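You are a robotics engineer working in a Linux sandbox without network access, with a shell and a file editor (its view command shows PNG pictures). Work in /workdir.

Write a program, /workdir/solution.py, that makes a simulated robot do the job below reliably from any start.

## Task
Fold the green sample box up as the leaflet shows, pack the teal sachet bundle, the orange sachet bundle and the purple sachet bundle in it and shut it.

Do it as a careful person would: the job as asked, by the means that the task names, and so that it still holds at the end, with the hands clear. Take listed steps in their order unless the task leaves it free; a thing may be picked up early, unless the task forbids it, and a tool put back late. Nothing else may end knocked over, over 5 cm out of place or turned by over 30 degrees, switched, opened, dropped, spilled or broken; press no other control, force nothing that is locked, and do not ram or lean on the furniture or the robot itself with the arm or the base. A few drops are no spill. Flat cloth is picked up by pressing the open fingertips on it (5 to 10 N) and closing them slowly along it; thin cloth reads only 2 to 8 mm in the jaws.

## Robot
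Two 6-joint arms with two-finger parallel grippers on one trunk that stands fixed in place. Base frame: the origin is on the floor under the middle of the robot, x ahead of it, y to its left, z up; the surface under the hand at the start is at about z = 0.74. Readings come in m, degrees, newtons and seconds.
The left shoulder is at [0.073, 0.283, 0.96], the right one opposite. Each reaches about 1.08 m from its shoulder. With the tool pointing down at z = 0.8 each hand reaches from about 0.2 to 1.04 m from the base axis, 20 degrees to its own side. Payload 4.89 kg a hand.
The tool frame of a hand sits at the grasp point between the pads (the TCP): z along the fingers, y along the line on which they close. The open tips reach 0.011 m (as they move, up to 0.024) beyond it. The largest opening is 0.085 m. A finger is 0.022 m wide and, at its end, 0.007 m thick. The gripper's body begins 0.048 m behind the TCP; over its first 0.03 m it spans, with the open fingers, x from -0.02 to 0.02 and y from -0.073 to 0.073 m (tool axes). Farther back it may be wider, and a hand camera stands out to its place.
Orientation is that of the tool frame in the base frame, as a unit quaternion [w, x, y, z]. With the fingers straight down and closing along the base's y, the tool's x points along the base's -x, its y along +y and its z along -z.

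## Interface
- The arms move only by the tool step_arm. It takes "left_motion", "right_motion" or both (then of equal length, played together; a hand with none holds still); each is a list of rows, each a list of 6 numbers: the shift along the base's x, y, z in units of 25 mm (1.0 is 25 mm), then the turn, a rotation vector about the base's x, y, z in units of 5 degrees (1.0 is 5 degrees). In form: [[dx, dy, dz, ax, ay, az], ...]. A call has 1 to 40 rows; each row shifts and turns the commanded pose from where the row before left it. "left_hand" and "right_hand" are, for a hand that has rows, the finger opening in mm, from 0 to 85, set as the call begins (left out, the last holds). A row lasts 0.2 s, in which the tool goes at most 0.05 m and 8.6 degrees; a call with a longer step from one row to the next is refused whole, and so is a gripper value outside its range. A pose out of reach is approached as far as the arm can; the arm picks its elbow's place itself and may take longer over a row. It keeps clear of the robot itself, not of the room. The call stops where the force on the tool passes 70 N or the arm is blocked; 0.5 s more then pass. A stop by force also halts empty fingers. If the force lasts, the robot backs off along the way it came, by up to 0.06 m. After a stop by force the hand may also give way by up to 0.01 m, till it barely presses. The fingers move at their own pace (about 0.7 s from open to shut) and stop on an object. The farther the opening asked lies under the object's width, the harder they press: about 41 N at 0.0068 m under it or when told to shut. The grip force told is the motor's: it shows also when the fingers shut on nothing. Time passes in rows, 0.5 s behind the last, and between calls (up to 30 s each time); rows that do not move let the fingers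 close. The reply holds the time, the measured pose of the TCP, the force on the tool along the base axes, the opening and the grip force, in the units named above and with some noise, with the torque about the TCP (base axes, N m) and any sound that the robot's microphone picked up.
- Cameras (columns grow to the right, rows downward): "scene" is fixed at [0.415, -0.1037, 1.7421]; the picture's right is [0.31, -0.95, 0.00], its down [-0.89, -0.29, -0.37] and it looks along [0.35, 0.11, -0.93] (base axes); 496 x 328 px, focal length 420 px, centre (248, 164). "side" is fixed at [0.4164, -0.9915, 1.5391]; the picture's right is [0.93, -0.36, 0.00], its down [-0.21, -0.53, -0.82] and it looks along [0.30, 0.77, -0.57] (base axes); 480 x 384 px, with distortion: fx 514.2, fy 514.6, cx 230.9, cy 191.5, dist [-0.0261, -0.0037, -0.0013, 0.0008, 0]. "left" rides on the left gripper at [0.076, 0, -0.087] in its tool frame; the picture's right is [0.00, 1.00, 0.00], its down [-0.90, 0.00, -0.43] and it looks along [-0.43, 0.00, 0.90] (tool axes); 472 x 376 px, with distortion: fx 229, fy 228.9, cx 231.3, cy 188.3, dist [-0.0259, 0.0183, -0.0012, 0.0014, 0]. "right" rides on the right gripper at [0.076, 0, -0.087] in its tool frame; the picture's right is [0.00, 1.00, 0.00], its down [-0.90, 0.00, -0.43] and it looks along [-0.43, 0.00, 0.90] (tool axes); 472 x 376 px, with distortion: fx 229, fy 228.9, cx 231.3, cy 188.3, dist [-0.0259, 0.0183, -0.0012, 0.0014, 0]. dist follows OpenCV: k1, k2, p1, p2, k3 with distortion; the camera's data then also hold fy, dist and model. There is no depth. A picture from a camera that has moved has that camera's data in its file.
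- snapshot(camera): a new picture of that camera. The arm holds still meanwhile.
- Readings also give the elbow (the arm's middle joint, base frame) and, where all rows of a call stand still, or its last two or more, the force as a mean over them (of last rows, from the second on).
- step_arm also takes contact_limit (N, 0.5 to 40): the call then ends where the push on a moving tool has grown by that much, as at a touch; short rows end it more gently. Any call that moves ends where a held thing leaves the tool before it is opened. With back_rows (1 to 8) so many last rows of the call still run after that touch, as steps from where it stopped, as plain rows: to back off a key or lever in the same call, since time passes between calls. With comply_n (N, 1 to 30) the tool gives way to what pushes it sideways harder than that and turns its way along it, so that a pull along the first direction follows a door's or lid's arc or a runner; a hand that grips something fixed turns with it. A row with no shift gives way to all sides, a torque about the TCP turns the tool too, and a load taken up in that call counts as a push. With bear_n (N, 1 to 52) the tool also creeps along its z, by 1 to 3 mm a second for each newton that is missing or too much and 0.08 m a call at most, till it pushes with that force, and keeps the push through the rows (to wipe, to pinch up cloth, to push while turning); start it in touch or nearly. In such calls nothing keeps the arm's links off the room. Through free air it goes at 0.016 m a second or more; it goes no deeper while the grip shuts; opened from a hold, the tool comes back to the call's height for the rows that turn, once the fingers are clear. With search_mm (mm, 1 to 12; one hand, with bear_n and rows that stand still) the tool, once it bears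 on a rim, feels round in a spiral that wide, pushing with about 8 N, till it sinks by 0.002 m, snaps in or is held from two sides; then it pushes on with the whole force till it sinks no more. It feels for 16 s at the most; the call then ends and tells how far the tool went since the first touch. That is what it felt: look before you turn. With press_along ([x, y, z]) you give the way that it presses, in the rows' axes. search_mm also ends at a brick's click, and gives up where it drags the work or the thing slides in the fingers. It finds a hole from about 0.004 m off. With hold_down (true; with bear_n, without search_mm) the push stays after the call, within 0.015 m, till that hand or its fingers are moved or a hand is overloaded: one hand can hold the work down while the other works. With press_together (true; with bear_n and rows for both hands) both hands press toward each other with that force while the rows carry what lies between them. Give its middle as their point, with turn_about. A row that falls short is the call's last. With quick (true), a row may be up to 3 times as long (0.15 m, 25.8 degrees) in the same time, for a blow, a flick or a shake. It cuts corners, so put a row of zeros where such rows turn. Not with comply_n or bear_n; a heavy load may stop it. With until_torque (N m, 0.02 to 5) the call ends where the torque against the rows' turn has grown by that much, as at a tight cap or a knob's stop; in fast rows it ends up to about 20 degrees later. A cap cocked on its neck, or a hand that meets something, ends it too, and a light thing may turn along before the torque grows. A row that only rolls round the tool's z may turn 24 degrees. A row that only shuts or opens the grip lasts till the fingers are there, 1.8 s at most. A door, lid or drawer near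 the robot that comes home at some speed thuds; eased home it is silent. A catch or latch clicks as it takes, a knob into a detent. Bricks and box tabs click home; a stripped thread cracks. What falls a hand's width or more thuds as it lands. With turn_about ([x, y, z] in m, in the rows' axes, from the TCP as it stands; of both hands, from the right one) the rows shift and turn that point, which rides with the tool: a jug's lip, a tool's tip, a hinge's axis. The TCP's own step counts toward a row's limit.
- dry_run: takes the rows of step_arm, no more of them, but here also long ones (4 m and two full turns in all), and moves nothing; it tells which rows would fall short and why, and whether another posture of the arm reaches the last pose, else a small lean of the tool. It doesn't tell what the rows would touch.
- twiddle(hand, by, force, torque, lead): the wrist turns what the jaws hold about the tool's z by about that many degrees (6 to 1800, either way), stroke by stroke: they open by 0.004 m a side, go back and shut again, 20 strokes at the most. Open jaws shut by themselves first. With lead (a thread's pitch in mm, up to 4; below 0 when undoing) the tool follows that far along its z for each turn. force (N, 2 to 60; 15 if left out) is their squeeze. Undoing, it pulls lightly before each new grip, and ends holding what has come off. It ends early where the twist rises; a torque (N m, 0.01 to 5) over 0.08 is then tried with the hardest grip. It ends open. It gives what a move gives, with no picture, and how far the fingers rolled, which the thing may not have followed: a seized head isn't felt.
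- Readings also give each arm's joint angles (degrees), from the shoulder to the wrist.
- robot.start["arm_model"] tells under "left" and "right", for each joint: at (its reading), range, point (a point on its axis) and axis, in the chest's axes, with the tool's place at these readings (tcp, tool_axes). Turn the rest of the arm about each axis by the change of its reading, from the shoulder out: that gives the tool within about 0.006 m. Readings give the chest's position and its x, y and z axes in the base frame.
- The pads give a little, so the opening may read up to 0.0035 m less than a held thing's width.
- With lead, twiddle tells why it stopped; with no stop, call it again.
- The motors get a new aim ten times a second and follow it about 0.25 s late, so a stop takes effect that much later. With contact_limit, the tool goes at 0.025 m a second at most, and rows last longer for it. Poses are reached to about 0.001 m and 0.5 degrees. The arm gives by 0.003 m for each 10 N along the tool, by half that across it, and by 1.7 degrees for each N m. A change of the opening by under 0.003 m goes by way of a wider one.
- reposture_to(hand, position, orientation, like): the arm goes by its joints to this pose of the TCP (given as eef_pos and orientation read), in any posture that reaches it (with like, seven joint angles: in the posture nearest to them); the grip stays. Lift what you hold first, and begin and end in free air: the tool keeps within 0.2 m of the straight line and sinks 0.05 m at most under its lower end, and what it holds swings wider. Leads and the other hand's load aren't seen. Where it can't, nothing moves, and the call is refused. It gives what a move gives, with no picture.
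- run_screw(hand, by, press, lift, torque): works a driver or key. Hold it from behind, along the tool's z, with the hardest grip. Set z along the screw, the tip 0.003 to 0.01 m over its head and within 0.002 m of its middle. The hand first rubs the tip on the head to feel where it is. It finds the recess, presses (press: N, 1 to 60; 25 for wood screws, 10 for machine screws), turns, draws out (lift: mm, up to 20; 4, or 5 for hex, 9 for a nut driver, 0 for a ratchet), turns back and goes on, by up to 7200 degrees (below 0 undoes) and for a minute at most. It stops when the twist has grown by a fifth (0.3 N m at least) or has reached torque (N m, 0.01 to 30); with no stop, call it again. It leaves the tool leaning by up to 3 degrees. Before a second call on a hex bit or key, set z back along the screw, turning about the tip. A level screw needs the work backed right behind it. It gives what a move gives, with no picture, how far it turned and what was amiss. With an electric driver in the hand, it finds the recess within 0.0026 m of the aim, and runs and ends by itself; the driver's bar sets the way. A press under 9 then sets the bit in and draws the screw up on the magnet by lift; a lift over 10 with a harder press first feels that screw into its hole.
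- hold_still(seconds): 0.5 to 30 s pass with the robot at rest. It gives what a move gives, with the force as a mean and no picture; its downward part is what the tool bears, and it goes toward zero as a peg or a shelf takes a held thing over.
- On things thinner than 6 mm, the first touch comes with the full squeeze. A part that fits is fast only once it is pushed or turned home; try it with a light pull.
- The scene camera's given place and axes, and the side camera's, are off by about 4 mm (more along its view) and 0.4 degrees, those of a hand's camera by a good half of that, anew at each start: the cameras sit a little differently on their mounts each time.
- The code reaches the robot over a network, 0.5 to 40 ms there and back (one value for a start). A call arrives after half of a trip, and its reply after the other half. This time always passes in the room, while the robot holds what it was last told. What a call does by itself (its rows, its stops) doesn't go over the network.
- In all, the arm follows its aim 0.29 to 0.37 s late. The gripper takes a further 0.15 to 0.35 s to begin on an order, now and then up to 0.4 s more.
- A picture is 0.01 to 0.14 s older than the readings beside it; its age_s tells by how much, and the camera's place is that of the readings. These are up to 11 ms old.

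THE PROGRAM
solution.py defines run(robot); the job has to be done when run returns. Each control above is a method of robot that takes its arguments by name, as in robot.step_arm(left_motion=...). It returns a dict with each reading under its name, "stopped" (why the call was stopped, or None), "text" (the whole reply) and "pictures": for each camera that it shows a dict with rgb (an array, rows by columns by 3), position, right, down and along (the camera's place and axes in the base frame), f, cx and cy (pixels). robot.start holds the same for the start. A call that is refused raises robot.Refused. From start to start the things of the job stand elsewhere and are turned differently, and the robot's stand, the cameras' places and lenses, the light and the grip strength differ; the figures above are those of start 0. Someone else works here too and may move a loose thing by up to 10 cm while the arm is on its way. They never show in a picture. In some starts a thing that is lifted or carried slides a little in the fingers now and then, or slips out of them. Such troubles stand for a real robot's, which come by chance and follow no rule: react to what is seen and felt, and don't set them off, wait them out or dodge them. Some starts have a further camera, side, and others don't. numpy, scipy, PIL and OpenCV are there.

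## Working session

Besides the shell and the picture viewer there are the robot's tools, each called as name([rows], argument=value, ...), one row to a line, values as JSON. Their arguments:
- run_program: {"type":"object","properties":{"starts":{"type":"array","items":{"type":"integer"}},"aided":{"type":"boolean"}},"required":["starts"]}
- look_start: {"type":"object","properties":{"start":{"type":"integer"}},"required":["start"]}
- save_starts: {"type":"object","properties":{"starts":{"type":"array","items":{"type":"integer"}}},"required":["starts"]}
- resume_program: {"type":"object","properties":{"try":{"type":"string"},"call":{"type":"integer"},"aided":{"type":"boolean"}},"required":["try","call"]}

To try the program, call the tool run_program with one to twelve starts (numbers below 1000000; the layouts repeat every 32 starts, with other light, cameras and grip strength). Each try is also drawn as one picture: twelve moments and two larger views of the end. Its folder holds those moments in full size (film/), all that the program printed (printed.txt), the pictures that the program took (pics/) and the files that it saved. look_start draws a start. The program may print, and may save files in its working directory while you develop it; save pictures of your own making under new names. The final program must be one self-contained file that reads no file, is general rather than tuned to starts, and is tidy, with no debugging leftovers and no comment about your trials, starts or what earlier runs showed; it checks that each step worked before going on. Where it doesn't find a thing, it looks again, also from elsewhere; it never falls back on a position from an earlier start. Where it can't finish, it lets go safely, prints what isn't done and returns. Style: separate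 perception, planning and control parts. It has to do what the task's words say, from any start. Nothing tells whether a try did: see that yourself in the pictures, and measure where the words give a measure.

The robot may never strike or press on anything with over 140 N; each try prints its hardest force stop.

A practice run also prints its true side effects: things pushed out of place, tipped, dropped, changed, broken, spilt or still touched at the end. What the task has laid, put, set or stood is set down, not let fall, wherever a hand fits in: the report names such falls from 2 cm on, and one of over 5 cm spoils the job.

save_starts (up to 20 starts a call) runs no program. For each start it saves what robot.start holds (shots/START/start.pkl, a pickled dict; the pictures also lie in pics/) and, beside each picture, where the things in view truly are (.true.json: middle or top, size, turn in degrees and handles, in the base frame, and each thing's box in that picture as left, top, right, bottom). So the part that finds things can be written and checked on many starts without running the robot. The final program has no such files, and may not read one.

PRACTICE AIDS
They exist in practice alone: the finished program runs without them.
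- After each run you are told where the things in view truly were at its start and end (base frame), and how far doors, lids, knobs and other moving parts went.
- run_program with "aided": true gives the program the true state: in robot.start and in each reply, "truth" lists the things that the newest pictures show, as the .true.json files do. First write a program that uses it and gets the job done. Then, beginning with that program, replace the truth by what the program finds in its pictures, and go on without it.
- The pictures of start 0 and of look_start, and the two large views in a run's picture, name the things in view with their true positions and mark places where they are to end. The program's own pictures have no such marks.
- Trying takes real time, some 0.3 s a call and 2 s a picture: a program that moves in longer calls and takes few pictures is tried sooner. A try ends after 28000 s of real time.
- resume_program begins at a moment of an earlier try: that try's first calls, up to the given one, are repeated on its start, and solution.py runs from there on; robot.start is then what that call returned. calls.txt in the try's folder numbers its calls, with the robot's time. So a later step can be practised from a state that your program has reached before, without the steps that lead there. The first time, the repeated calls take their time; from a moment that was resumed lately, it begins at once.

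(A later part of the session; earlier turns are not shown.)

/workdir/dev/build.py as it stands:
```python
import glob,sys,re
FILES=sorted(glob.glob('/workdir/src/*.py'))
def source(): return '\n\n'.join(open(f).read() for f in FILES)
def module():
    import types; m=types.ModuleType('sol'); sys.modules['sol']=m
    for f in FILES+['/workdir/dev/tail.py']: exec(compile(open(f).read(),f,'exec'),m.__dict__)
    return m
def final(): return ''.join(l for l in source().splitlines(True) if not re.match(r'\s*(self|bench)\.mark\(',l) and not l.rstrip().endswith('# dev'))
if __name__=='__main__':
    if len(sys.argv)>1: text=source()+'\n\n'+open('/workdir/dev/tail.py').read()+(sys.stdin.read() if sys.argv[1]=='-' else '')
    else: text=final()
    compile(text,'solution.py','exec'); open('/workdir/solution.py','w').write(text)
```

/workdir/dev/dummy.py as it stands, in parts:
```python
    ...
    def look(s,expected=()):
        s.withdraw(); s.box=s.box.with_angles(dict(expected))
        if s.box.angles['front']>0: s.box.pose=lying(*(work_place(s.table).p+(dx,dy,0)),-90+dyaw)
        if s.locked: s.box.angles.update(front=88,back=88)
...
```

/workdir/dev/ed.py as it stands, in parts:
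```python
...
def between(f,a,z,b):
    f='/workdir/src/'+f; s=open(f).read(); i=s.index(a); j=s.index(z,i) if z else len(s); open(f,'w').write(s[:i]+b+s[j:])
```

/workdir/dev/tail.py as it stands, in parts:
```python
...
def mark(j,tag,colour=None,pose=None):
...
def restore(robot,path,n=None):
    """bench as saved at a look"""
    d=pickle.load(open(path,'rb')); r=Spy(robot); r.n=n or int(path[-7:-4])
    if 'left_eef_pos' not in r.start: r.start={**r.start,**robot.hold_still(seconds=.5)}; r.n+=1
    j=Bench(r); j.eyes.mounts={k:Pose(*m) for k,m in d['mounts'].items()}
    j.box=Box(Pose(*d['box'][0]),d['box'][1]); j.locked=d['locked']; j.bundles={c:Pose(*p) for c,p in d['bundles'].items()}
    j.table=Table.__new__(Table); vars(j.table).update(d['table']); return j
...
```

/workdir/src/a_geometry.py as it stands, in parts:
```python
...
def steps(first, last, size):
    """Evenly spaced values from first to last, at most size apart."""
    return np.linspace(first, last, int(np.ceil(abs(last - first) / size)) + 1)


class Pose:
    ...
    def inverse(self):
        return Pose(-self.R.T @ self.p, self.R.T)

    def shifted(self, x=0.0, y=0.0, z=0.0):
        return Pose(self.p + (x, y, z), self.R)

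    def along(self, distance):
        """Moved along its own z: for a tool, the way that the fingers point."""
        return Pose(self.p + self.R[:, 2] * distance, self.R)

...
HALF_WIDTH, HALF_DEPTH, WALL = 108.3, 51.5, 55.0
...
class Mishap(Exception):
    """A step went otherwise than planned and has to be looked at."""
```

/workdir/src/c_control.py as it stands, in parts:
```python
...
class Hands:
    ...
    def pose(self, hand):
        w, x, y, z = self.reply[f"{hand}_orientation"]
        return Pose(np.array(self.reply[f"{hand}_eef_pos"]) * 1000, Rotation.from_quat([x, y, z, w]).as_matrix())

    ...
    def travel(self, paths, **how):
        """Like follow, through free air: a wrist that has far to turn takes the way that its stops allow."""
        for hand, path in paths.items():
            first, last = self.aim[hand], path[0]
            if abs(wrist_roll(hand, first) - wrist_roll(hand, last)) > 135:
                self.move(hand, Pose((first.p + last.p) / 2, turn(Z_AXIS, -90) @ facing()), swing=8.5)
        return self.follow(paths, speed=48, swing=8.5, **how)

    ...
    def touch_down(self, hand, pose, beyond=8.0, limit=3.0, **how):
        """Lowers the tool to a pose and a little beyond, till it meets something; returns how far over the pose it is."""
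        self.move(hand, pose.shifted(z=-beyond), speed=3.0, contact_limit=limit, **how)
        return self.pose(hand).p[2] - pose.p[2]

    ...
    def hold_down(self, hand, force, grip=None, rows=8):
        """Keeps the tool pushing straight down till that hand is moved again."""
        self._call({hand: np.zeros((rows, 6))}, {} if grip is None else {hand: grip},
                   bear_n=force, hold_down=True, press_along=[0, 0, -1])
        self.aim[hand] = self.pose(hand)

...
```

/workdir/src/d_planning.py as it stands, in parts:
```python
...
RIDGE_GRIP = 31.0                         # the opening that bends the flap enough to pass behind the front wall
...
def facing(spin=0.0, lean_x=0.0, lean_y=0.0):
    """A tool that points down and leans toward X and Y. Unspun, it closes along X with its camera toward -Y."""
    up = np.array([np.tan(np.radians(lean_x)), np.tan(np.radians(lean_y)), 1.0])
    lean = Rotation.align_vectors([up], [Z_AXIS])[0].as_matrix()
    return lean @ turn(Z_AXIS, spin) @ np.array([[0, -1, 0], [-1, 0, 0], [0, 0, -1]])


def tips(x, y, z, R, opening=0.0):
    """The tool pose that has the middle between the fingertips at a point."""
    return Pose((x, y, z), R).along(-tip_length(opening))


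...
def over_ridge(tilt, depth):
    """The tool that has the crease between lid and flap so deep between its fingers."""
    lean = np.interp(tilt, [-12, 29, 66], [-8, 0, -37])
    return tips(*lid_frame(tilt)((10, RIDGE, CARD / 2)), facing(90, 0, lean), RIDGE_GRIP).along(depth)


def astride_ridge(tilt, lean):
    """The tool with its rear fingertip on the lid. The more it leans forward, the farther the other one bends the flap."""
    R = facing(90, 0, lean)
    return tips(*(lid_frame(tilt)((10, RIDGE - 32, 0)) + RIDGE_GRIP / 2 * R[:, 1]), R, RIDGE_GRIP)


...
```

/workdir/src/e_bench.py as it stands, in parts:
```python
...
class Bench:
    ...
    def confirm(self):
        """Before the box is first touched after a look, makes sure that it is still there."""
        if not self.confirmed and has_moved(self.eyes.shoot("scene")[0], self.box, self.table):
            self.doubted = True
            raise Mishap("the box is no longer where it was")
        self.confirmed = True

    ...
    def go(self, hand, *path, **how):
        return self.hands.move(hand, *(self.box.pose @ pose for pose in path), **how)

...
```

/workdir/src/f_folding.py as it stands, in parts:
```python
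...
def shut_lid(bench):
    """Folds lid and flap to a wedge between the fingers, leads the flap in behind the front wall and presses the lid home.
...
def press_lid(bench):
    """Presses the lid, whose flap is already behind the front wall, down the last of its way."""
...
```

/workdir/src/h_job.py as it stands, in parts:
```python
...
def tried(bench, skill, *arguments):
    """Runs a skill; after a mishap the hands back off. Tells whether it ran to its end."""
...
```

```bash
cd /workdir && ls runs | tail -30; for s in runs/053_*; do echo == $s; grep -A14 "flap bent" $s/log.txt | cut -c1-230; done
```

```text
042_start0
043_start0
044_start0
045_start0
046_start2
047_start12
047_start2
047_start22
047_start24
047_start5
047_start7
048_start22
049_start22
050_start22
051_start22
052_start22
053_start11
053_start12
053_start13
053_start16
053_start25
053_start4
053_start6
053_start9
054_start11
055_start12
056_start12
057_start12
058_start12
059_start12
== runs/053_start11
#363 761s flap bent d[-1.1  1.8  0.5] yaw-0 t1 front=87 back=84 lid=-5 flap=106 rw=84 FL [1.5 3.3 1.5] FR [-0.7 -2.3  2.4] sp148
#372 772S LOOK [704.  -38.3] -93.1 err[-1.3 -1. ] -0.1 ov0.84 front=88/87? back=84/84? flap=54/57 lw=88/87 rw=88/84 cpu90
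#377 790s wedged d[-2.3 17.9 -0.5] yaw0 t0 front=87 back=91 lid=49 flap=90 lw=88 rw=88 FL [0.6 0.7 1.5] FR [-0.3 -1.8  2.9] sp118
#379 796s flap in d[-2.6 22.9 -0.5] yaw0 t0 front=87 back=91 lid=71 flap=76 lw=88 rw=88 FL [ 0.4  0.1 -0.5] FR [0.8 0.  1.6] sp226
#380 798s released d[-1.7 25.  -0.5] yaw0 t0 front=87 back=91 lid=79 flap=60 lw=88 rw=88 FL [-0.8  0.8 -0.8] FR [-0.6  0.1  1. ] sp172
#383 805s down 6.8 d[-1.6 23.  -0.5] yaw0 t0 front=87 back=91 lid=85 flap=37 lw=89 rw=89 FL [-0.  -0.2 -0.2] FR [ 2.1  1.7 10.1] sp172
shut_lid: the lid does not go down
#390 814S LOOK [707.  -39.2] -93.4 err[-2.2 15.9] 0.2 ov0.82 front=69/88? back=74/91? lid=68/52 flap=45/47 lw=88/88 rw=88/88 cpu99
   !!!! OFF []
#393 830s wedged d[-0.8 27.  -0.5] yaw-1 t0 front=88 back=91 lid=64 flap=56 lw=88 rw=88 FL [0.9 0.6 0.2] FR [-0.1 -0.6  0.7] sp141
#394 834s flap in d[-1.9 27.9 -0.5] yaw-1 t0 front=88 back=91 lid=76 flap=59 lw=88 rw=88 FL [-0.5  0.3  0. ] FR [ 0.4 -0.5  1.5] sp261
#395 836s released d[-1.8 26.9 -0.5] yaw-1 t0 front=88 back=91 lid=79 flap=59 lw=88 rw=88 FL [-0.3  0.2 -0.6] FR [ 1.2 -0.5  1.2] sp170
#398 843s down 6.8 d[-0.8 26.  -0.5] yaw-1 t0 front=88 back=91 lid=85 flap=38 lw=89 rw=89 FL [ 0.  -0.   0.1] FR [-0.1  1.7  9.8] sp170
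shut_lid: the lid does not go down
#404 850S LOOK [714.2 -40.4] -94.1 err[-2.5 15.3] 0.1 ov0.83 front=69/88? back=75/91? lid=68/53 flap=46/47 lw=89/88 rw=89/88 cpu109
== runs/053_start12
== runs/053_start13
#349 722s flap bent d[0.5 1.3 0.5] yaw0 t1 front=85 back=84 lid=-6 flap=106 rw=86 FL [2.6 3.3 1.4] FR [-3.2 -2.5  1. ] sp183
#358 732S LOOK [654.1 -34.8] -90.6 err[ 0.5 -0.8] 0.3 ov0.86 front=86/86? back=84/84? flap=52/54 lw=88/87 rw=88/86 cpu74
#363 749s wedged d[ 0.1  6.9 -0.5] yaw1 t0 front=86 back=91 lid=41 flap=113 lw=87 rw=87 FL [ 0.3 -0.6 -0.6] FR [ 0.6 -1.1  5.1] sp157
#365 754s flap in d[ 1.  10.9 -0.5] yaw-0 t0 front=86 back=91 lid=66 flap=107 lw=88 rw=88 FL [-0.2 -0.4 -0.3] FR [ 1.3 -1.2  1.9] sp266
   #366 STOP stopped in row 5 (right hand): the held thing left the tool; the commanded pose is now the
#367 758s released d[ 0.1  9.9 -0.5] yaw-0 t0 front=84 back=91 lid=76 flap=97 lw=88 rw=88 FL [ 0.3 -0.1 -0.3] FR [-0.9 -0.7  2.7] sp213
#370 764s down -1.8 d[ 0.1  9.9 -0.5] yaw-0 t0 front=84 back=91 lid=91 flap=88 lw=89 rw=89 FL [ 0.  0. -0.] FR [1.9 0.9 7.7] sp213
#375 769S LOOK [668.3 -33.5] -90.6 err[ 1.5 -4.3] 0.0 ov0.89 front=84/84? back=95/91? lid=91/91? flap=88/88? lw=88/89 rw=88/89 cpu84
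The box is folded, packed and shut.
== runs/053_start16
#330 664s flap bent d[-0.1  1.8  1.5] yaw-0 t0 front=87 back=84 lid=-5 flap=104 rw=86 FL [3.7 3.  1.6] FR [-3.6 -2.9  0.1] sp170
#339 674S LOOK [660.7 -37.1] -88.0 err[-1.1 -1. ] 0.4 ov0.85 front=87/87? back=84/84? flap=53/56 lw=86/87 rw=91/86 cpu62
#344 692s wedged d[-0.7 11.3 -0.5] yaw0 t0 front=87 back=91 lid=45 flap=106 lw=88 rw=88 FL [0.3 0.2 0.5] FR [ 0.7 -1.3  2.6] sp152
#346 699s flap in d[-0.6 15.3  0.5] yaw0 t1 front=88 back=91 lid=61 flap=99 lw=88 rw=88 FL [-0.1  0.4 -0.5] FR [ 2.8  2.5 20.9] sp263
   #347 STOP stopped in row 6 (right hand): the held thing left the tool; the commanded pose is now the
#348 702s released d[-0.5 18.3 -0.5] yaw-1 t0 front=84 back=91 lid=78 flap=60 lw=88 rw=88 FL [-0.3 -0.5  0.6] FR [-0.5  0.1  2.9] sp208
#351 709s down 6.6 d[-0.5 18.3 -0.5] yaw-1 t0 front=84 back=91 lid=85 flap=34 lw=89 rw=89 FL [ 0.   0.  -0.1] FR [2.2 2.2 9.7] sp208
shut_lid: the lid does not go down
#358 718S LOOK [675.8 -36.3] -88.9 err[-0.6 -1.1] 0.2 ov0.88 front=66/84? back=92/91? lid=50/51 flap=49/48 lw=86/88 rw=92/88 cpu73
#361 736s wedged d[-1.7 26.2 -0.5] yaw3 t0 front=84 back=91 lid=71 flap=60 lw=88 rw=88 FL [-0.4  0.5  0.7] FR [-0.6  0.   0.7] sp174
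#362 737s flap in d[-2.7 27.2 -0.5] yaw2 t0 front=84 back=91 lid=76 flap=60 lw=88 rw=88 FL [-0.7  0.  -0.2] FR [ 0.1 -1.3  1.3] sp327
#363 740s released d[-1.7 26.2 -0.5] yaw2 t0 front=84 back=91 lid=79 flap=60 lw=88 rw=88 FL [-0.2  0.1 -0.5] FR [0.2 0.1 1.4] sp195
#366 746s down 7.2 d[-1.8 25.2 -0.5] yaw2 t0 front=84 back=91 lid=85 flap=32 lw=89 rw=89 FL [-0.   0.  -0.1] FR [-1.4  1.8  9.9] sp195
shut_lid: the lid does not go down
#372 752S LOOK [700.9 -35.6] -87.2 err[-0.6 -1.6] 0.1 ov0.88 front=65/84? back=92/91? lid=51/52 flap=49/48 lw=87/88 rw=92/88 cpu82
== runs/053_start25
#422 858s flap bent d[1.  2.7 0.5] yaw0 t0 front=87 lid=-5 flap=105 lw=86 rw=86 FL [3.1 3.1 1.2] FR [-3.  -2.6  0. ] sp138
#431 868S LOOK [707.5 -34.6] -91.2 err[-0.6 -0.6] 0.1 ov0.86 front=88/87? back=83/84? flap=54/57 lw=86/86 rw=92/86 cpu90
#436 886s wedged d[-0.8  7.4 -0.5] yaw0 t0 front=87 back=91 lid=43 flap=110 lw=87 rw=87 FL [-0.9 -0.9 -0.1] FR [ 0.9 -1.   4. ] sp113
#438 892s flap in d[ 0.1 11.5 -0.5] yaw0 t0 front=87 back=91 lid=68 flap=103 lw=88 rw=88 FL [-0.3  0.7  1.1] FR [ 0.8 -0.8  2.5] sp222
   #439 STOP stopped in row 5 (right hand): the held thing left the tool; the commanded pose is now the
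#440 895s released d[-0.8  8.4 -0.5] yaw0 t0 front=84 back=91 lid=76 flap=97 lw=88 rw=88 FL [-0.3  0.6  0.4] FR [0.8 1.6 3. ] sp167
#443 902s down -1.9 d[-0.8  8.4 -0.5] yaw0 t0 front=84 back=91 lid=91 flap=88 lw=89 rw=89 FL [0.1 0.  0. ] FR [0.7 0.8 7.6] sp167
#448 907S LOOK [716.7 -34.6] -91.0 err[-0.6 -0.7] -0.1 ov0.90 front=88/84? back=91/91? lid=81/91? flap=96/88? lw=86/89 rw=93/89 cpu96
The box is folded, packed and shut.
== runs/053_start4
#371 749s flap bent d[1.3 1.2 0.5] yaw-0 t0 front=87 lid=-7 flap=107 lw=86 rw=86 FL [4.6 3.5 1.9] FR [-3.8 -3.1 -0. ] sp181
#380 759S LOOK [656.2 -28.8] -90.6 err[ 1.2 -0.9] -0.2 ov0.81 front=88/87? back=84/84? flap=52/55 lw=90/86 rw=88/86 cpu73
#385 777s wedged d[ 2.1 10.8 -0.5] yaw1 t0 front=87 back=91 lid=44 flap=108 lw=88 rw=88 FL [-1.   0.4  0.2] FR [ 0.8 -1.3  4. ] sp152
#387 782s flap in d[ 2.  13.8 -0.5] yaw-0 t0 front=86 back=91 lid=68 flap=100 lw=88 rw=88 FL [-0.1 -0.2 -0.4] FR [0.7 0.4 1.6] sp261
   #388 STOP stopped in row 4 (right hand): the held thing left the tool; the commanded pose is now the
#389 786s released d[ 1.  11.8 -0.5] yaw-0 t0 front=84 back=91 lid=76 flap=97 lw=88 rw=88 FL [0.6 0.6 0.2] FR [-1.4 -0.4  1.5] sp208
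#392 793s down -1.9 d[ 1.  11.8 -0.5] yaw-0 t0 front=84 back=91 lid=91 flap=88 lw=89 rw=89 FL [-0.  -0.2 -0.1] FR [0.8 1.3 8.2] sp208
#397 798S LOOK [668.3 -29. ] -90.9 err[ 1.  -0.6] 0.1 ov0.88 front=88/84? back=91/91? lid=81/91 flap=96/88? lw=90/89 rw=88/89 cpu80
The box is folded, packed and shut.
== runs/053_start6
== runs/053_start9
```

```bash
cd /workdir && cat dev/ed.py && python3 - <<'E'
import sys; sys.path.insert(0,'dev')
from ed import *
between('f_folding.py','def shut_lid(bench):','def press_lid(bench):','''def shut_lid(bench):
    """Folds lid and flap to a wedge between the fingers, leads the flap in behind the front wall and presses the lid home.

    Meanwhile the other hand holds the box down by a side wall, with its fingers clear of the wing.
    """
    hands, angles = bench.hands, bench.box.angles
    first = angles["lid"] + 1.55 * (angles["back"] - 90)
    on_wall = tips(-113.5, 0, WALL + 1.5, facing(-90, -15), 60)
    tipping = [over_ridge(max(tilt, first), depth) for tilt, depth in ((first, -55), (first, -20), (12, -10), (29, 2))]
    wedged = [astride_ridge(tilt, 29 - tilt) for tilt in steps(np.clip(first, 34, 66), 68, 2)]
    hands.travel({"left": [bench.box.pose @ on_wall.along(-60).shifted(x=-40)], "right": [bench.box.pose @ tipping[0]]},
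                 grips={"left": 60, "right": RIDGE_GRIP})
    bench.confirm()
    bench.go("left", on_wall.along(-20).shifted(x=-5), on_wall.shifted(z=8), speed=15)
    height = hands.touch_down("left", bench.box.pose @ on_wall)
    bench.mark(f"touched {height:.1f}")
    if abs(height) > 5:
        raise Mishap("the fingers did not get down on the side wall")
    hands.hold_down("left", 25)
    bench.mark(f"held {(bench.box.pose.inverse() @ hands.pose('left')).p - on_wall.p}")
    bench.go("right", *tipping, speed=6)
    bench.mark("tipped")
    bench.go("right", *wedged[:5], speed=6)
    bench.mark("wedged")
    bench.go("right", *wedged[4:])
    bench.mark("flap in")
    bench.go("right", *[astride_ridge(68 + 9 * part, -39 + 45 * part) for part in steps(0, 1, 0.12)])
    bench.mark("released")
    bench.go("left", on_wall.along(-20), on_wall.along(-80).shifted(x=-60), speed=20)
    press_lid(bench)


''')
E
grep -n "def shut_lid" -B3 -A5 src/f_folding.py | head -20; grep -n "def press_lid" -B4 -A2 src/f_folding.py
python3 dev/build.py - <<'E'
def run(robot):
    j=restore(robot,'/workdir/runs/053_start16/state_339.pkl',335)
    j.shoot=('held','wedged','flap'); j.cams=('scene','side') if 'side' in robot.start.get('pictures',{}) else ('scene',)
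    j.look()
    tried(j,shut_lid)
    j.look({"lid": 90, "flap": 90})
E
```

```text
def sub(f,a,b):
    f='/workdir/src/'+f; s=open(f).read(); assert s.count(a)==1,(f,a,s.count(a)); open(f,'w').write(s.replace(a,b))
def between(f,a,z,b):
    f='/workdir/src/'+f; s=open(f).read(); i=s.index(a); j=s.index(z,i) if z else len(s); open(f,'w').write(s[:i]+b+s[j:])
247-    let_go(bench, "left")
248-
249-
250:def shut_lid(bench):
251-    """Folds lid and flap to a wedge between the fingers, leads the flap in behind the front wall and presses the lid home.
252-
253-    Meanwhile the other hand holds the box down by a side wall, with its fingers clear of the wing.
254-    """
255-    hands, angles = bench.hands, bench.box.angles
278-    bench.go("left", on_wall.along(-20), on_wall.along(-80).shifted(x=-60), speed=20)
279-    press_lid(bench)
280-
281-
282:def press_lid(bench):
283-    """Presses the lid, whose flap is already behind the front wall, down the last of its way."""
284-    arc = [astride_ridge(tilt, 6) for tilt in steps(77, 89, 2)]
```

resume_program(try="053_start16", call=335, aided=true)

```text
start 16: the program ran to its end; ended at 682 s after 11 calls; force stops 0; side effects: none; picture: runs/060_start16/film.png
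truly, at the start (base frame, m): green sample box middle [0.709, 0.105, 0.741], turned -102.0 degrees; teal sachet bundle middle [0.65, 0.37, 0.751], turned -169.0 degrees; green sample box inside top [0.713, 0.105, 0.743], turned -102.0 degrees; orange sachet bundle middle [1.006, 0.404, 0.751], turned 91.0 degrees; purple sachet bundle middle [0.758, -0.312, 0.751], turned -92.0 degrees; green sample box right inner wall middle [0.668, -0.087, 0.741], turned to 0.0 degrees (shut 90.0, open 0.0); green sample box right wall top middle [0.674, -0.058, 0.741], turned to 0.0 degrees (shut 90.0, open 0.0); green sample box right outer wall middle [0.681, -0.028, 0.741], turned to -0.0 degrees (shut 90.0, open 0.0); green sample box right front ear middle [0.607, -0.003, 0.741], turned to -0.0 degrees (shut 90.0, open 0.0); green sample box right back ear middle [0.759, -0.035, 0.741], turned to 0.0 degrees (shut 90.0, open 0.0); green sample box right lid wing middle [0.838, -0.042, 0.741], turned to 0.0 degrees (shut 90.0, open 0.0); green sample box left front ear middle [0.66, 0.246, 0.741], turned to -0.0 degrees (shut 90.0, open 0.0); green sample box front wall middle [0.632, 0.122, 0.741], turned to 0.0 degrees (shut 90.0, open 0.0); green sample box back wall middle [0.787, 0.089, 0.741], turned to -0.0 degrees (shut 90.0, open 0.0); green sample box left inner wall middle [0.75, 0.298, 0.741], turned to 0.0 degrees (shut 90.0, open 0.0); green sample box left wall top middle [0.744, 0.269, 0.741], turned to -0.0 degrees (shut 90.0, open 0.0)
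truly, at the end (base frame, m): green sample box middle [0.629, 0.016, 0.741], turned -91.0 degrees; teal sachet bundle middle [0.635, 0.078, 0.754], turned 177.0 degrees; green sample box inside top [0.633, 0.016, 0.743], turned -91.0 degrees; orange sachet bundle middle [0.944, 0.399, 0.751], turned 92.0 degrees; purple sachet bundle middle [0.634, 0.022, 0.754], turned -2.0 degrees; green sample box tuck flap middle [0.692, 0.014, 0.92], turned to 1.4 degrees (shut 90.0, open 0.0); green sample box right lid wing middle [0.685, -0.102, 0.847], turned to -1.2 degrees (shut 90.0, open 0.0); green sample box left lid wing middle [0.689, 0.131, 0.847], turned to 0.0 degrees (shut 90.0, open 0.0); green sample box left inner wall middle [0.632, 0.146, 0.804], turned to 36.6 degrees (shut 90.0, open 0.0); green sample box right wall top middle [0.627, -0.089, 0.796], turned to 92.4 degrees (shut 90.0, open 0.0); green sample box lid middle [0.687, 0.015, 0.846], turned to -1.5 degrees (shut 90.0, open 0.0); green sample box left wall top middle [0.632, 0.165, 0.781], turned to 56.2 degrees (shut 90.0, open 0.0); green sample box right outer wall middle [0.627, -0.093, 0.769], turned to 89.5 degrees (shut 90.0, open 0.0); green sample box left front ear middle [0.601, 0.124, 0.768], turned to 83.4 degrees (shut 90.0, open 0.0); green sample box right inner wall middle [0.627, -0.086, 0.77], turned to 86.8 degrees (shut 90.0, open 0.0); green sample box right front ear middle [0.597, -0.089, 0.768], turned to 89.4 degrees (shut 90.0, open 0.0)
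truly, parts that move: green sample box right inner wall turns from 90 (shut) to 0 (open) degrees: 0 at the start, 0 to 109.4 on the way, 86.8 at the end; green sample box right wall top turns from 90 (shut) to 0 (open) degrees: 0 at the start, 0 to 99 on the way, 92.4 at the end; green sample box right outer wall turns from 90 (shut) to 0 (open) degrees: -0 at the start, -0.2 to 90.3 on the way, 89.5 at the end; green sample box right front ear turns from 90 (shut) to 0 (open) degrees: -0 at the start, -3.8 to 146.6 on the way, 89.4 at the end; green sample box right back ear turns from 90 (shut) to 0 (open) degrees: 0 at the start, -74.3 to 144.8 on the way, 89.4 at the end; green sample box right lid wing turns from 90 (shut) to 0 (open) degrees: 0 at the start, -6 to 1.3 on the way, -1.2 at the end; green sample box left front ear turns from 90 (shut) to 0 (open) degrees: -0 at the start, -3.8 to 141.6 on the way, 83.4 at the end; green sample box front wall turns from 90 (shut) to 0 (open) degrees: 0 at the start, 0 to 136.5 on the way, 88.4 at the end
#339 673S LOOK [630.6  14.2] -91.2 err[-1.5 -1.7] 0.2 ov0.72 front=88/88? back=81/87? flap=49/1 lw=86/0 rw=93/-1 cpu5
   !!!! OFF ['left wing', 'flap', 'right wing']
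shut_lid: the box is no longer where it was
#346 682S LOOK [648.1  13.9] -91.4 err[ -1.3 -19.2] 0.4 ov0.83 front=70/88? back=70/87? lid=36/-2 flap=-25/1 lw=86/0 rw=93/-1 cpu15
   !!!! OFF ['left wing', 'flap', 'right wing', 'lid']
```

```bash
cd /workdir && cat dev/dummy.py | head -70 && timeout 500 python3 dev/dummy.py 2>&1 | tail -40
```

```text
"""kinematic dry run: reach and wrist range of every skill"""
from pt import *
import pickle,inspect
def low(hand,pose,edge):
    wrist,heading=arm_plane(hand,pose); across=np.array([-sin(heading),cos(heading),0]); off=np.cross(pose.R[:,2],across); off/=np.linalg.norm(off)
    w=wrist+(60,-420*SIDE[hand],960)
    return min(np.hypot(max(edge-j[0],0),max(j[2]-740,0)) for j in (w,w-100*off,w-134*SIDE[hand]*across-100*off))
def go(s,dx=0,dy=0,dyaw=0,edge=None):
    st=pickle.load(open(f'/workdir/shots/{s}/start.pkl','rb')); rep={}
    class R:
        start=st; Refused=KeyError; t=0
        def __init__(r): r.d=dict(st)
        def step_arm(r,**k):
            name=next((f.function for f in inspect.stack(0)[::-1] if f.function in('slide','park','pack','spread','shift_box','fold_front','lift_back','fold_back','fold_ears','fold_side','fold_wing','fold_flap','shut_lid','draw_in','withdraw')),'?')
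            for h in SIDE:
                if h+'_motion' in k:
                    p=b.hands.pose(h); n=len(k[h+'_motion'])
                    for row in k[h+'_motion']:
                        row=np.array(row); assert np.linalg.norm(row[:3])*25<=50 and np.linalg.norm(row[3:])*5<=8.6,(name,row)
                        p=Pose(p.p+row[:3]*25,turn(row[3:],5)@p.R); e=rep.setdefault(name,[999,0,999]); e[2]=min(e[2],low(h,p,b.table.edge) if b.table else 999); e[0]=min(e[0],spare_reach(h,p)); e[1]=max(e[1],abs(wrist_roll(h,p)))
                    r.d[h+'_eef_pos']=p.p/1000; r.d[h+'_orientation']=np.roll(Rotation.from_matrix(p.R).as_quat(),1)
                if h+'_hand' in k: r.d[h+'_opening']=k[h+'_hand']/1000
            r.t+=n*.2+.5; r.d['text']=''; return dict(r.d)
        def hold_still(r,seconds): r.t+=seconds; return dict(r.d)
    r=R(); b=S.Bench(r)
    P=[pic(f'/workdir/shots/{s}/pics/000_{c}.png') for c in('scene','left','right')]; tp,T=truth(s)
    b.bundles={c:lying(*np.array(T[c+' sachet bundle']['centre'][:2])*1000,740,T[c+' sachet bundle']['yaw']) for c in COLOURS}
    b.box=Box(tp); b.table=Table(P,b.box,b.bundles)
    S.Bench.mark=lambda *a:None; S.Bench.confirm=lambda s:None; S.Bench.inspect_bundles=lambda s,h,n:COLOURS; S.check_grip=lambda *a:None; S.Hands.holds=lambda s,h:True
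    S.has_moved=lambda *a:False; S.fit_bundle=lambda *a:(Pose(),0); S.Eyes.shoot=lambda s,*a:[None]*3; S.gap_between=lambda b:(0,82); S.clear_walls=lambda b:None
    def td(s,hand,pose,**k): s.move(hand,pose,speed=3); return 0
    S.Hands.touch_down=td
    def look(s,expected=()):
        s.withdraw(); s.box=s.box.with_angles(dict(expected))
        if s.box.angles['front']>0: s.box.pose=lying(*(work_place(s.table).p+(dx,dy,0)),-90+dyaw)
        if s.locked: s.box.angles.update(front=88,back=88)
    S.Bench.look=look
    for v in VIEWS: b.withdraw(v)
    try: fold_tray(b); pack_bundles(b); spread(b); draw_in(b,'teal'); draw_in(b,'orange'); shut_box(b)
    except Unfinished as e: print('UNF',e)
    print(s,f'e{b.table.edge:.0f} {r.t:.0f}s',' '.join(f'{k}:{v[0]:.0f}/{v[1]:.0f}/{v[2]:.0f}' for k,v in rep.items()))
if __name__=='__main__':
    go(12,12.9,18,3.8); go(12,12.9,-18,-3.8); go(12,12.9,-18,3.8); go(12,12.9,18,-3.8); go(0,-19,-27,5.9)
lift_back: a pose is out of reach
fold_back: a pose is out of reach
12 e678 584s withdraw:21/150/233 park:31/72/132 slide:9/158/265 fold_front:105/79/246 ?:142/86/505 shift_box:170/82/284 fold_ears:74/80/153 fold_side:148/98/180 pack:38/79/213 spread:162/75/248 draw_in:153/21/270 fold_wing:146/103/275 fold_flap:67/116/95 shut_lid:69/83/256
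12 e678 633s withdraw:21/150/233 park:31/72/132 slide:9/158/265 fold_front:105/79/246 lift_back:25/80/162 fold_back:52/89/233 fold_ears:75/82/154 fold_side:119/92/180 pack:44/83/213 spread:172/78/250 draw_in:164/27/270 fold_wing:131/99/275 fold_flap:104/109/112 shut_lid:88/88/260
lift_back: a pose is out of reach
fold_back: a pose is out of reach
12 e678 584s withdraw:21/150/233 park:31/72/132 slide:9/158/265 fold_front:105/79/246 ?:142/86/505 shift_box:180/85/286 fold_ears:69/80/145 fold_side:131/101/180 pack:44/82/213 spread:171/78/249 draw_in:173/19/270 fold_wing:151/106/272 fold_flap:73/119/100 shut_lid:85/84/259
12 e678 633s withdraw:21/150/233 park:31/72/132 slide:9/158/265 fold_front:105/79/246 lift_back:21/80/158 fold_back:50/91/229 fold_ears:77/79/161 fold_side:135/95/180 pack:37/80/213 spread:163/75/249 draw_in:144/29/270 fold_wing:140/100/277 fold_flap:98/106/106 shut_lid:72/90/257
0 e578 579s withdraw:60/114/253 park:38/79/257 slide:133/80/265 fold_front:188/78/239 lift_back:75/79/162 fold_back:84/82/233 fold_ears:161/82/144 fold_side:225/106/180 pack:63/80/242 spread:273/78/250 draw_in:274/20/271 fold_wing:247/111/270 fold_flap:168/122/106 shut_lid:184/84/262
```

```bash
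cd /workdir && python3 dev/build.py - <<'E'
Bench.shoot=('wedged',); Bench.cams=('scene',)
E
```

```text
(no output)
```

run_program(starts=[11,16,6,12,9,15,17,29,1,3], aided=true)

```text
start 11: the program ran to its end; ended at 832 s after 400 calls; force stops 0; side effects: none; picture: runs/061_start11/film.png
truly, at the start (base frame, m): green sample box middle [0.884, 0.083, 0.741], turned 97.0 degrees; teal sachet bundle middle [0.794, 0.381, 0.751], turned 85.0 degrees; green sample box inside top [0.88, 0.082, 0.743], turned 97.0 degrees; orange sachet bundle middle [0.723, 0.278, 0.751], turned -67.0 degrees; purple sachet bundle middle [0.757, -0.34, 0.751], turned -177.0 degrees; green sample box right lid wing middle [0.715, 0.181, 0.741], turned to 0.0 degrees (shut 90.0, open 0.0); green sample box right back ear middle [0.792, 0.2, 0.741], turned to 0.0 degrees (shut 90.0, open 0.0); green sample box right inner wall middle [0.861, 0.278, 0.741], turned to 0.0 degrees (shut 90.0, open 0.0); green sample box right wall top middle [0.865, 0.248, 0.741], turned to -0.0 degrees (shut 90.0, open 0.0); green sample box right outer wall middle [0.869, 0.218, 0.741], turned to -0.0 degrees (shut 90.0, open 0.0); green sample box tuck flap middle [0.656, 0.056, 0.741], turned to 0.0 degrees (shut 90.0, open 0.0); green sample box lid middle [0.729, 0.064, 0.741], turned to -0.0 degrees (shut 90.0, open 0.0); green sample box left lid wing middle [0.742, -0.052, 0.741], turned to 0.0 degrees (shut 90.0, open 0.0); green sample box back wall middle [0.806, 0.073, 0.741], turned to -0.0 degrees (shut 90.0, open 0.0); green sample box right front ear middle [0.947, 0.218, 0.741], turned to -0.0 degrees (shut 90.0, open 0.0); green sample box left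 back ear middle [0.822, -0.053, 0.741], turned to 0.0 degrees (shut 90.0, open 0.0)
truly, at the end (base frame, m): green sample box middle [0.705, -0.036, 0.741], turned -92.0 degrees; teal sachet bundle middle [0.716, 0.025, 0.754], turned -3.0 degrees; green sample box inside top [0.709, -0.036, 0.743], turned -92.0 degrees; orange sachet bundle middle [0.71, -0.094, 0.754], turned -2.0 degrees; purple sachet bundle middle [0.707, -0.038, 0.754], turned 178.0 degrees; green sample box right wall top middle [0.701, -0.141, 0.797], turned to 89.7 degrees (shut 90.0, open 0.0); green sample box left wall top middle [0.709, 0.07, 0.797], turned to 90.2 degrees (shut 90.0, open 0.0); green sample box right lid wing middle [0.707, -0.133, 0.774], turned to 88.8 degrees (shut 90.0, open 0.0); green sample box left lid wing middle [0.715, 0.062, 0.774], turned to 88.8 degrees (shut 90.0, open 0.0); green sample box right outer wall middle [0.701, -0.144, 0.769], turned to 89.4 degrees (shut 90.0, open 0.0); green sample box right inner wall middle [0.701, -0.137, 0.77], turned to 89.5 degrees (shut 90.0, open 0.0); green sample box right front ear middle [0.669, -0.139, 0.77], turned to 89.4 degrees (shut 90.0, open 0.0); green sample box left front ear middle [0.677, 0.071, 0.77], turned to 89.4 degrees (shut 90.0, open 0.0); green sample box left outer wall middle [0.709, 0.073, 0.769], turned to 89.4 degrees (shut 90.0, open 0.0); green sample box left inner wall middle [0.709, 0.066, 0.77], turned to 89.0 degrees (shut 90.0, open 0.0); green sample box right back ear middle [0.732, -0.142, 0.769], turned to 89.4 degrees (shut 90.0, open 0.0)
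truly, parts that move: green sample box right lid wing turns from 90 (shut) to 0 (open) degrees: 0 at the start, 0 to 148.4 on the way, 88.8 at the end; green sample box right back ear turns from 90 (shut) to 0 (open) degrees: 0 at the start, -72 to 146.5 on the way, 89.4 at the end; green sample box right inner wall turns from 90 (shut) to 0 (open) degrees: 0 at the start, 0 to 108.2 on the way, 89.5 at the end; green sample box right wall top turns from 90 (shut) to 0 (open) degrees: -0 at the start, -0 to 99.3 on the way, 89.7 at the end; green sample box right outer wall turns from 90 (shut) to 0 (open) degrees: -0 at the start, -1.3 to 90.4 on the way, 89.4 at the end; green sample box tuck flap turns from 90 (shut) to 0 (open) degrees: 0 at the start, 0 to 126.1 on the way, 81.8 at the end; green sample box lid turns from 90 (shut) to 0 (open) degrees: -0 at the start, -18 to 96.8 on the way, 96.8 at the end; green sample box left lid wing turns from 90 (shut) to 0 (open) degrees: 0 at the start, 0 to 149.6 on the way, 88.8 at the end
   edge 626.0 {'teal': (array([794., 379.]), array([ 0., -2.])), 'orange': (array([721., 279.]), array([-2.,  1.])), 'purple': (array([ 759., -342.]), array([ 2., -2.]))}
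The box is folded, packed and shut.

start 16: the program ran to its end; ended at 749 s after 390 calls; force stops 0; side effects: none; picture: runs/061_start16/film.png
truly, at the start (base frame, m): green sample box middle [0.709, 0.105, 0.741], turned -102.0 degrees; teal sachet bundle middle [0.65, 0.37, 0.751], turned -169.0 degrees; green sample box inside top [0.713, 0.105, 0.743], turned -102.0 degrees; orange sachet bundle middle [1.006, 0.404, 0.751], turned 91.0 degrees; purple sachet bundle middle [0.758, -0.312, 0.751], turned -92.0 degrees; green sample box right inner wall middle [0.668, -0.087, 0.741], turned to 0.0 degrees (shut 90.0, open 0.0); green sample box right wall top middle [0.674, -0.058, 0.741], turned to 0.0 degrees (shut 90.0, open 0.0); green sample box right outer wall middle [0.681, -0.028, 0.741], turned to -0.0 degrees (shut 90.0, open 0.0); green sample box right front ear middle [0.607, -0.003, 0.741], turned to -0.0 degrees (shut 90.0, open 0.0); green sample box right back ear middle [0.759, -0.035, 0.741], turned to 0.0 degrees (shut 90.0, open 0.0); green sample box right lid wing middle [0.838, -0.042, 0.741], turned to 0.0 degrees (shut 90.0, open 0.0); green sample box left front ear middle [0.66, 0.246, 0.741], turned to -0.0 degrees (shut 90.0, open 0.0); green sample box front wall middle [0.632, 0.122, 0.741], turned to 0.0 degrees (shut 90.0, open 0.0); green sample box back wall middle [0.787, 0.089, 0.741], turned to -0.0 degrees (shut 90.0, open 0.0); green sample box left inner wall middle [0.75, 0.298, 0.741], turned to 0.0 degrees (shut 90.0, open 0.0); green sample box left wall top middle [0.744, 0.269, 0.741], turned to -0.0 degrees (shut 90.0, open 0.0)
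truly, at the end (base frame, m): green sample box middle [0.638, -0.033, 0.741], turned -87.0 degrees; teal sachet bundle middle [0.65, 0.027, 0.754], turned -177.0 degrees; green sample box inside top [0.642, -0.033, 0.743], turned -87.0 degrees; orange sachet bundle middle [0.656, -0.093, 0.754], turned -177.0 degrees; purple sachet bundle middle [0.653, -0.034, 0.754], turned 3.0 degrees; green sample box right wall top middle [0.643, -0.138, 0.797], turned to 90.2 degrees (shut 90.0, open 0.0); green sample box left wall top middle [0.633, 0.072, 0.797], turned to 90.1 degrees (shut 90.0, open 0.0); green sample box right lid wing middle [0.644, -0.13, 0.774], turned to 88.9 degrees (shut 90.0, open 0.0); green sample box left lid wing middle [0.635, 0.064, 0.774], turned to 88.9 degrees (shut 90.0, open 0.0); green sample box right outer wall middle [0.643, -0.142, 0.769], turned to 89.5 degrees (shut 90.0, open 0.0); green sample box right front ear middle [0.611, -0.14, 0.77], turned to 89.4 degrees (shut 90.0, open 0.0); green sample box right inner wall middle [0.643, -0.134, 0.77], turned to 89.1 degrees (shut 90.0, open 0.0); green sample box left outer wall middle [0.632, 0.075, 0.769], turned to 89.5 degrees (shut 90.0, open 0.0); green sample box left inner wall middle [0.633, 0.068, 0.77], turned to 89.1 degrees (shut 90.0, open 0.0); green sample box left front ear middle [0.601, 0.07, 0.77], turned to 89.4 degrees (shut 90.0, open 0.0); green sample box left back ear middle [0.662, 0.073, 0.768], turned to 89.4 degrees (shut 90.0, open 0.0)
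truly, parts that move: green sample box right inner wall turns from 90 (shut) to 0 (open) degrees: 0 at the start, 0 to 104.7 on the way, 89.1 at the end; green sample box right wall top turns from 90 (shut) to 0 (open) degrees: 0 at the start, 0 to 99 on the way, 90.2 at the end; green sample box right outer wall turns from 90 (shut) to 0 (open) degrees: -0 at the start, -0 to 90.4 on the way, 89.5 at the end; green sample box right front ear turns from 90 (shut) to 0 (open) degrees: -0 at the start, -4.8 to 146.1 on the way, 89.4 at the end; green sample box right back ear turns from 90 (shut) to 0 (open) degrees: 0 at the start, -72.7 to 146.6 on the way, 89.4 at the end; green sample box right lid wing turns from 90 (shut) to 0 (open) degrees: 0 at the start, 0 to 149.1 on the way, 88.9 at the end; green sample box left front ear turns from 90 (shut) to 0 (open) degrees: -0 at the start, -4.8 to 150 on the way, 89.4 at the end; green sample box front wall turns from 90 (shut) to 0 (open) degrees: 0 at the start, -0.2 to 137 on the way, 83.6 at the end
   edge 578.0 {'teal': (array([651., 371.]), array([1., 1.])), 'orange': (array([1010.,  403.]), array([ 4., -1.])), 'purple': (array([ 759., -312.]), array([1., 0.]))}
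The box is folded, packed and shut.

start 6: the program ran to its end; ended at 758 s after 381 calls; force stops 0; side effects: none; picture: runs/061_start6/film.png
truly, at the start (base frame, m): green sample box middle [0.825, -0.024, 0.741], turned 123.0 degrees; teal sachet bundle middle [0.91, 0.219, 0.751], turned -58.0 degrees; green sample box inside top [0.822, -0.026, 0.743], turned 123.0 degrees; orange sachet bundle middle [0.914, 0.36, 0.751], turned -87.0 degrees; purple sachet bundle middle [0.815, -0.368, 0.751], turned 136.0 degrees; green sample box right inner wall middle [0.718, 0.141, 0.741], turned to -0.0 degrees (shut 90.0, open 0.0); green sample box right wall top middle [0.734, 0.116, 0.741], turned to -0.0 degrees (shut 90.0, open 0.0); green sample box tuck flap middle [0.632, -0.15, 0.741], turned to -0.0 degrees (shut 90.0, open 0.0); green sample box left lid wing middle [0.757, -0.208, 0.741], turned to 0.0 degrees (shut 90.0, open 0.0); green sample box right outer wall middle [0.751, 0.09, 0.741], turned to -0.0 degrees (shut 90.0, open 0.0); green sample box lid middle [0.694, -0.109, 0.741], turned to -0.0 degrees (shut 90.0, open 0.0); green sample box right back ear middle [0.691, 0.04, 0.741], turned to 0.0 degrees (shut 90.0, open 0.0); green sample box right front ear middle [0.821, 0.125, 0.741], turned to -0.0 degrees (shut 90.0, open 0.0); green sample box left back ear middle [0.829, -0.173, 0.741], turned to 0.0 degrees (shut 90.0, open 0.0); green sample box back wall middle [0.759, -0.067, 0.741], turned to -0.0 degrees (shut 90.0, open 0.0); green sample box right lid wing middle [0.63, -0.012, 0.741], turned to 0.0 degrees (shut 90.0, open 0.0)
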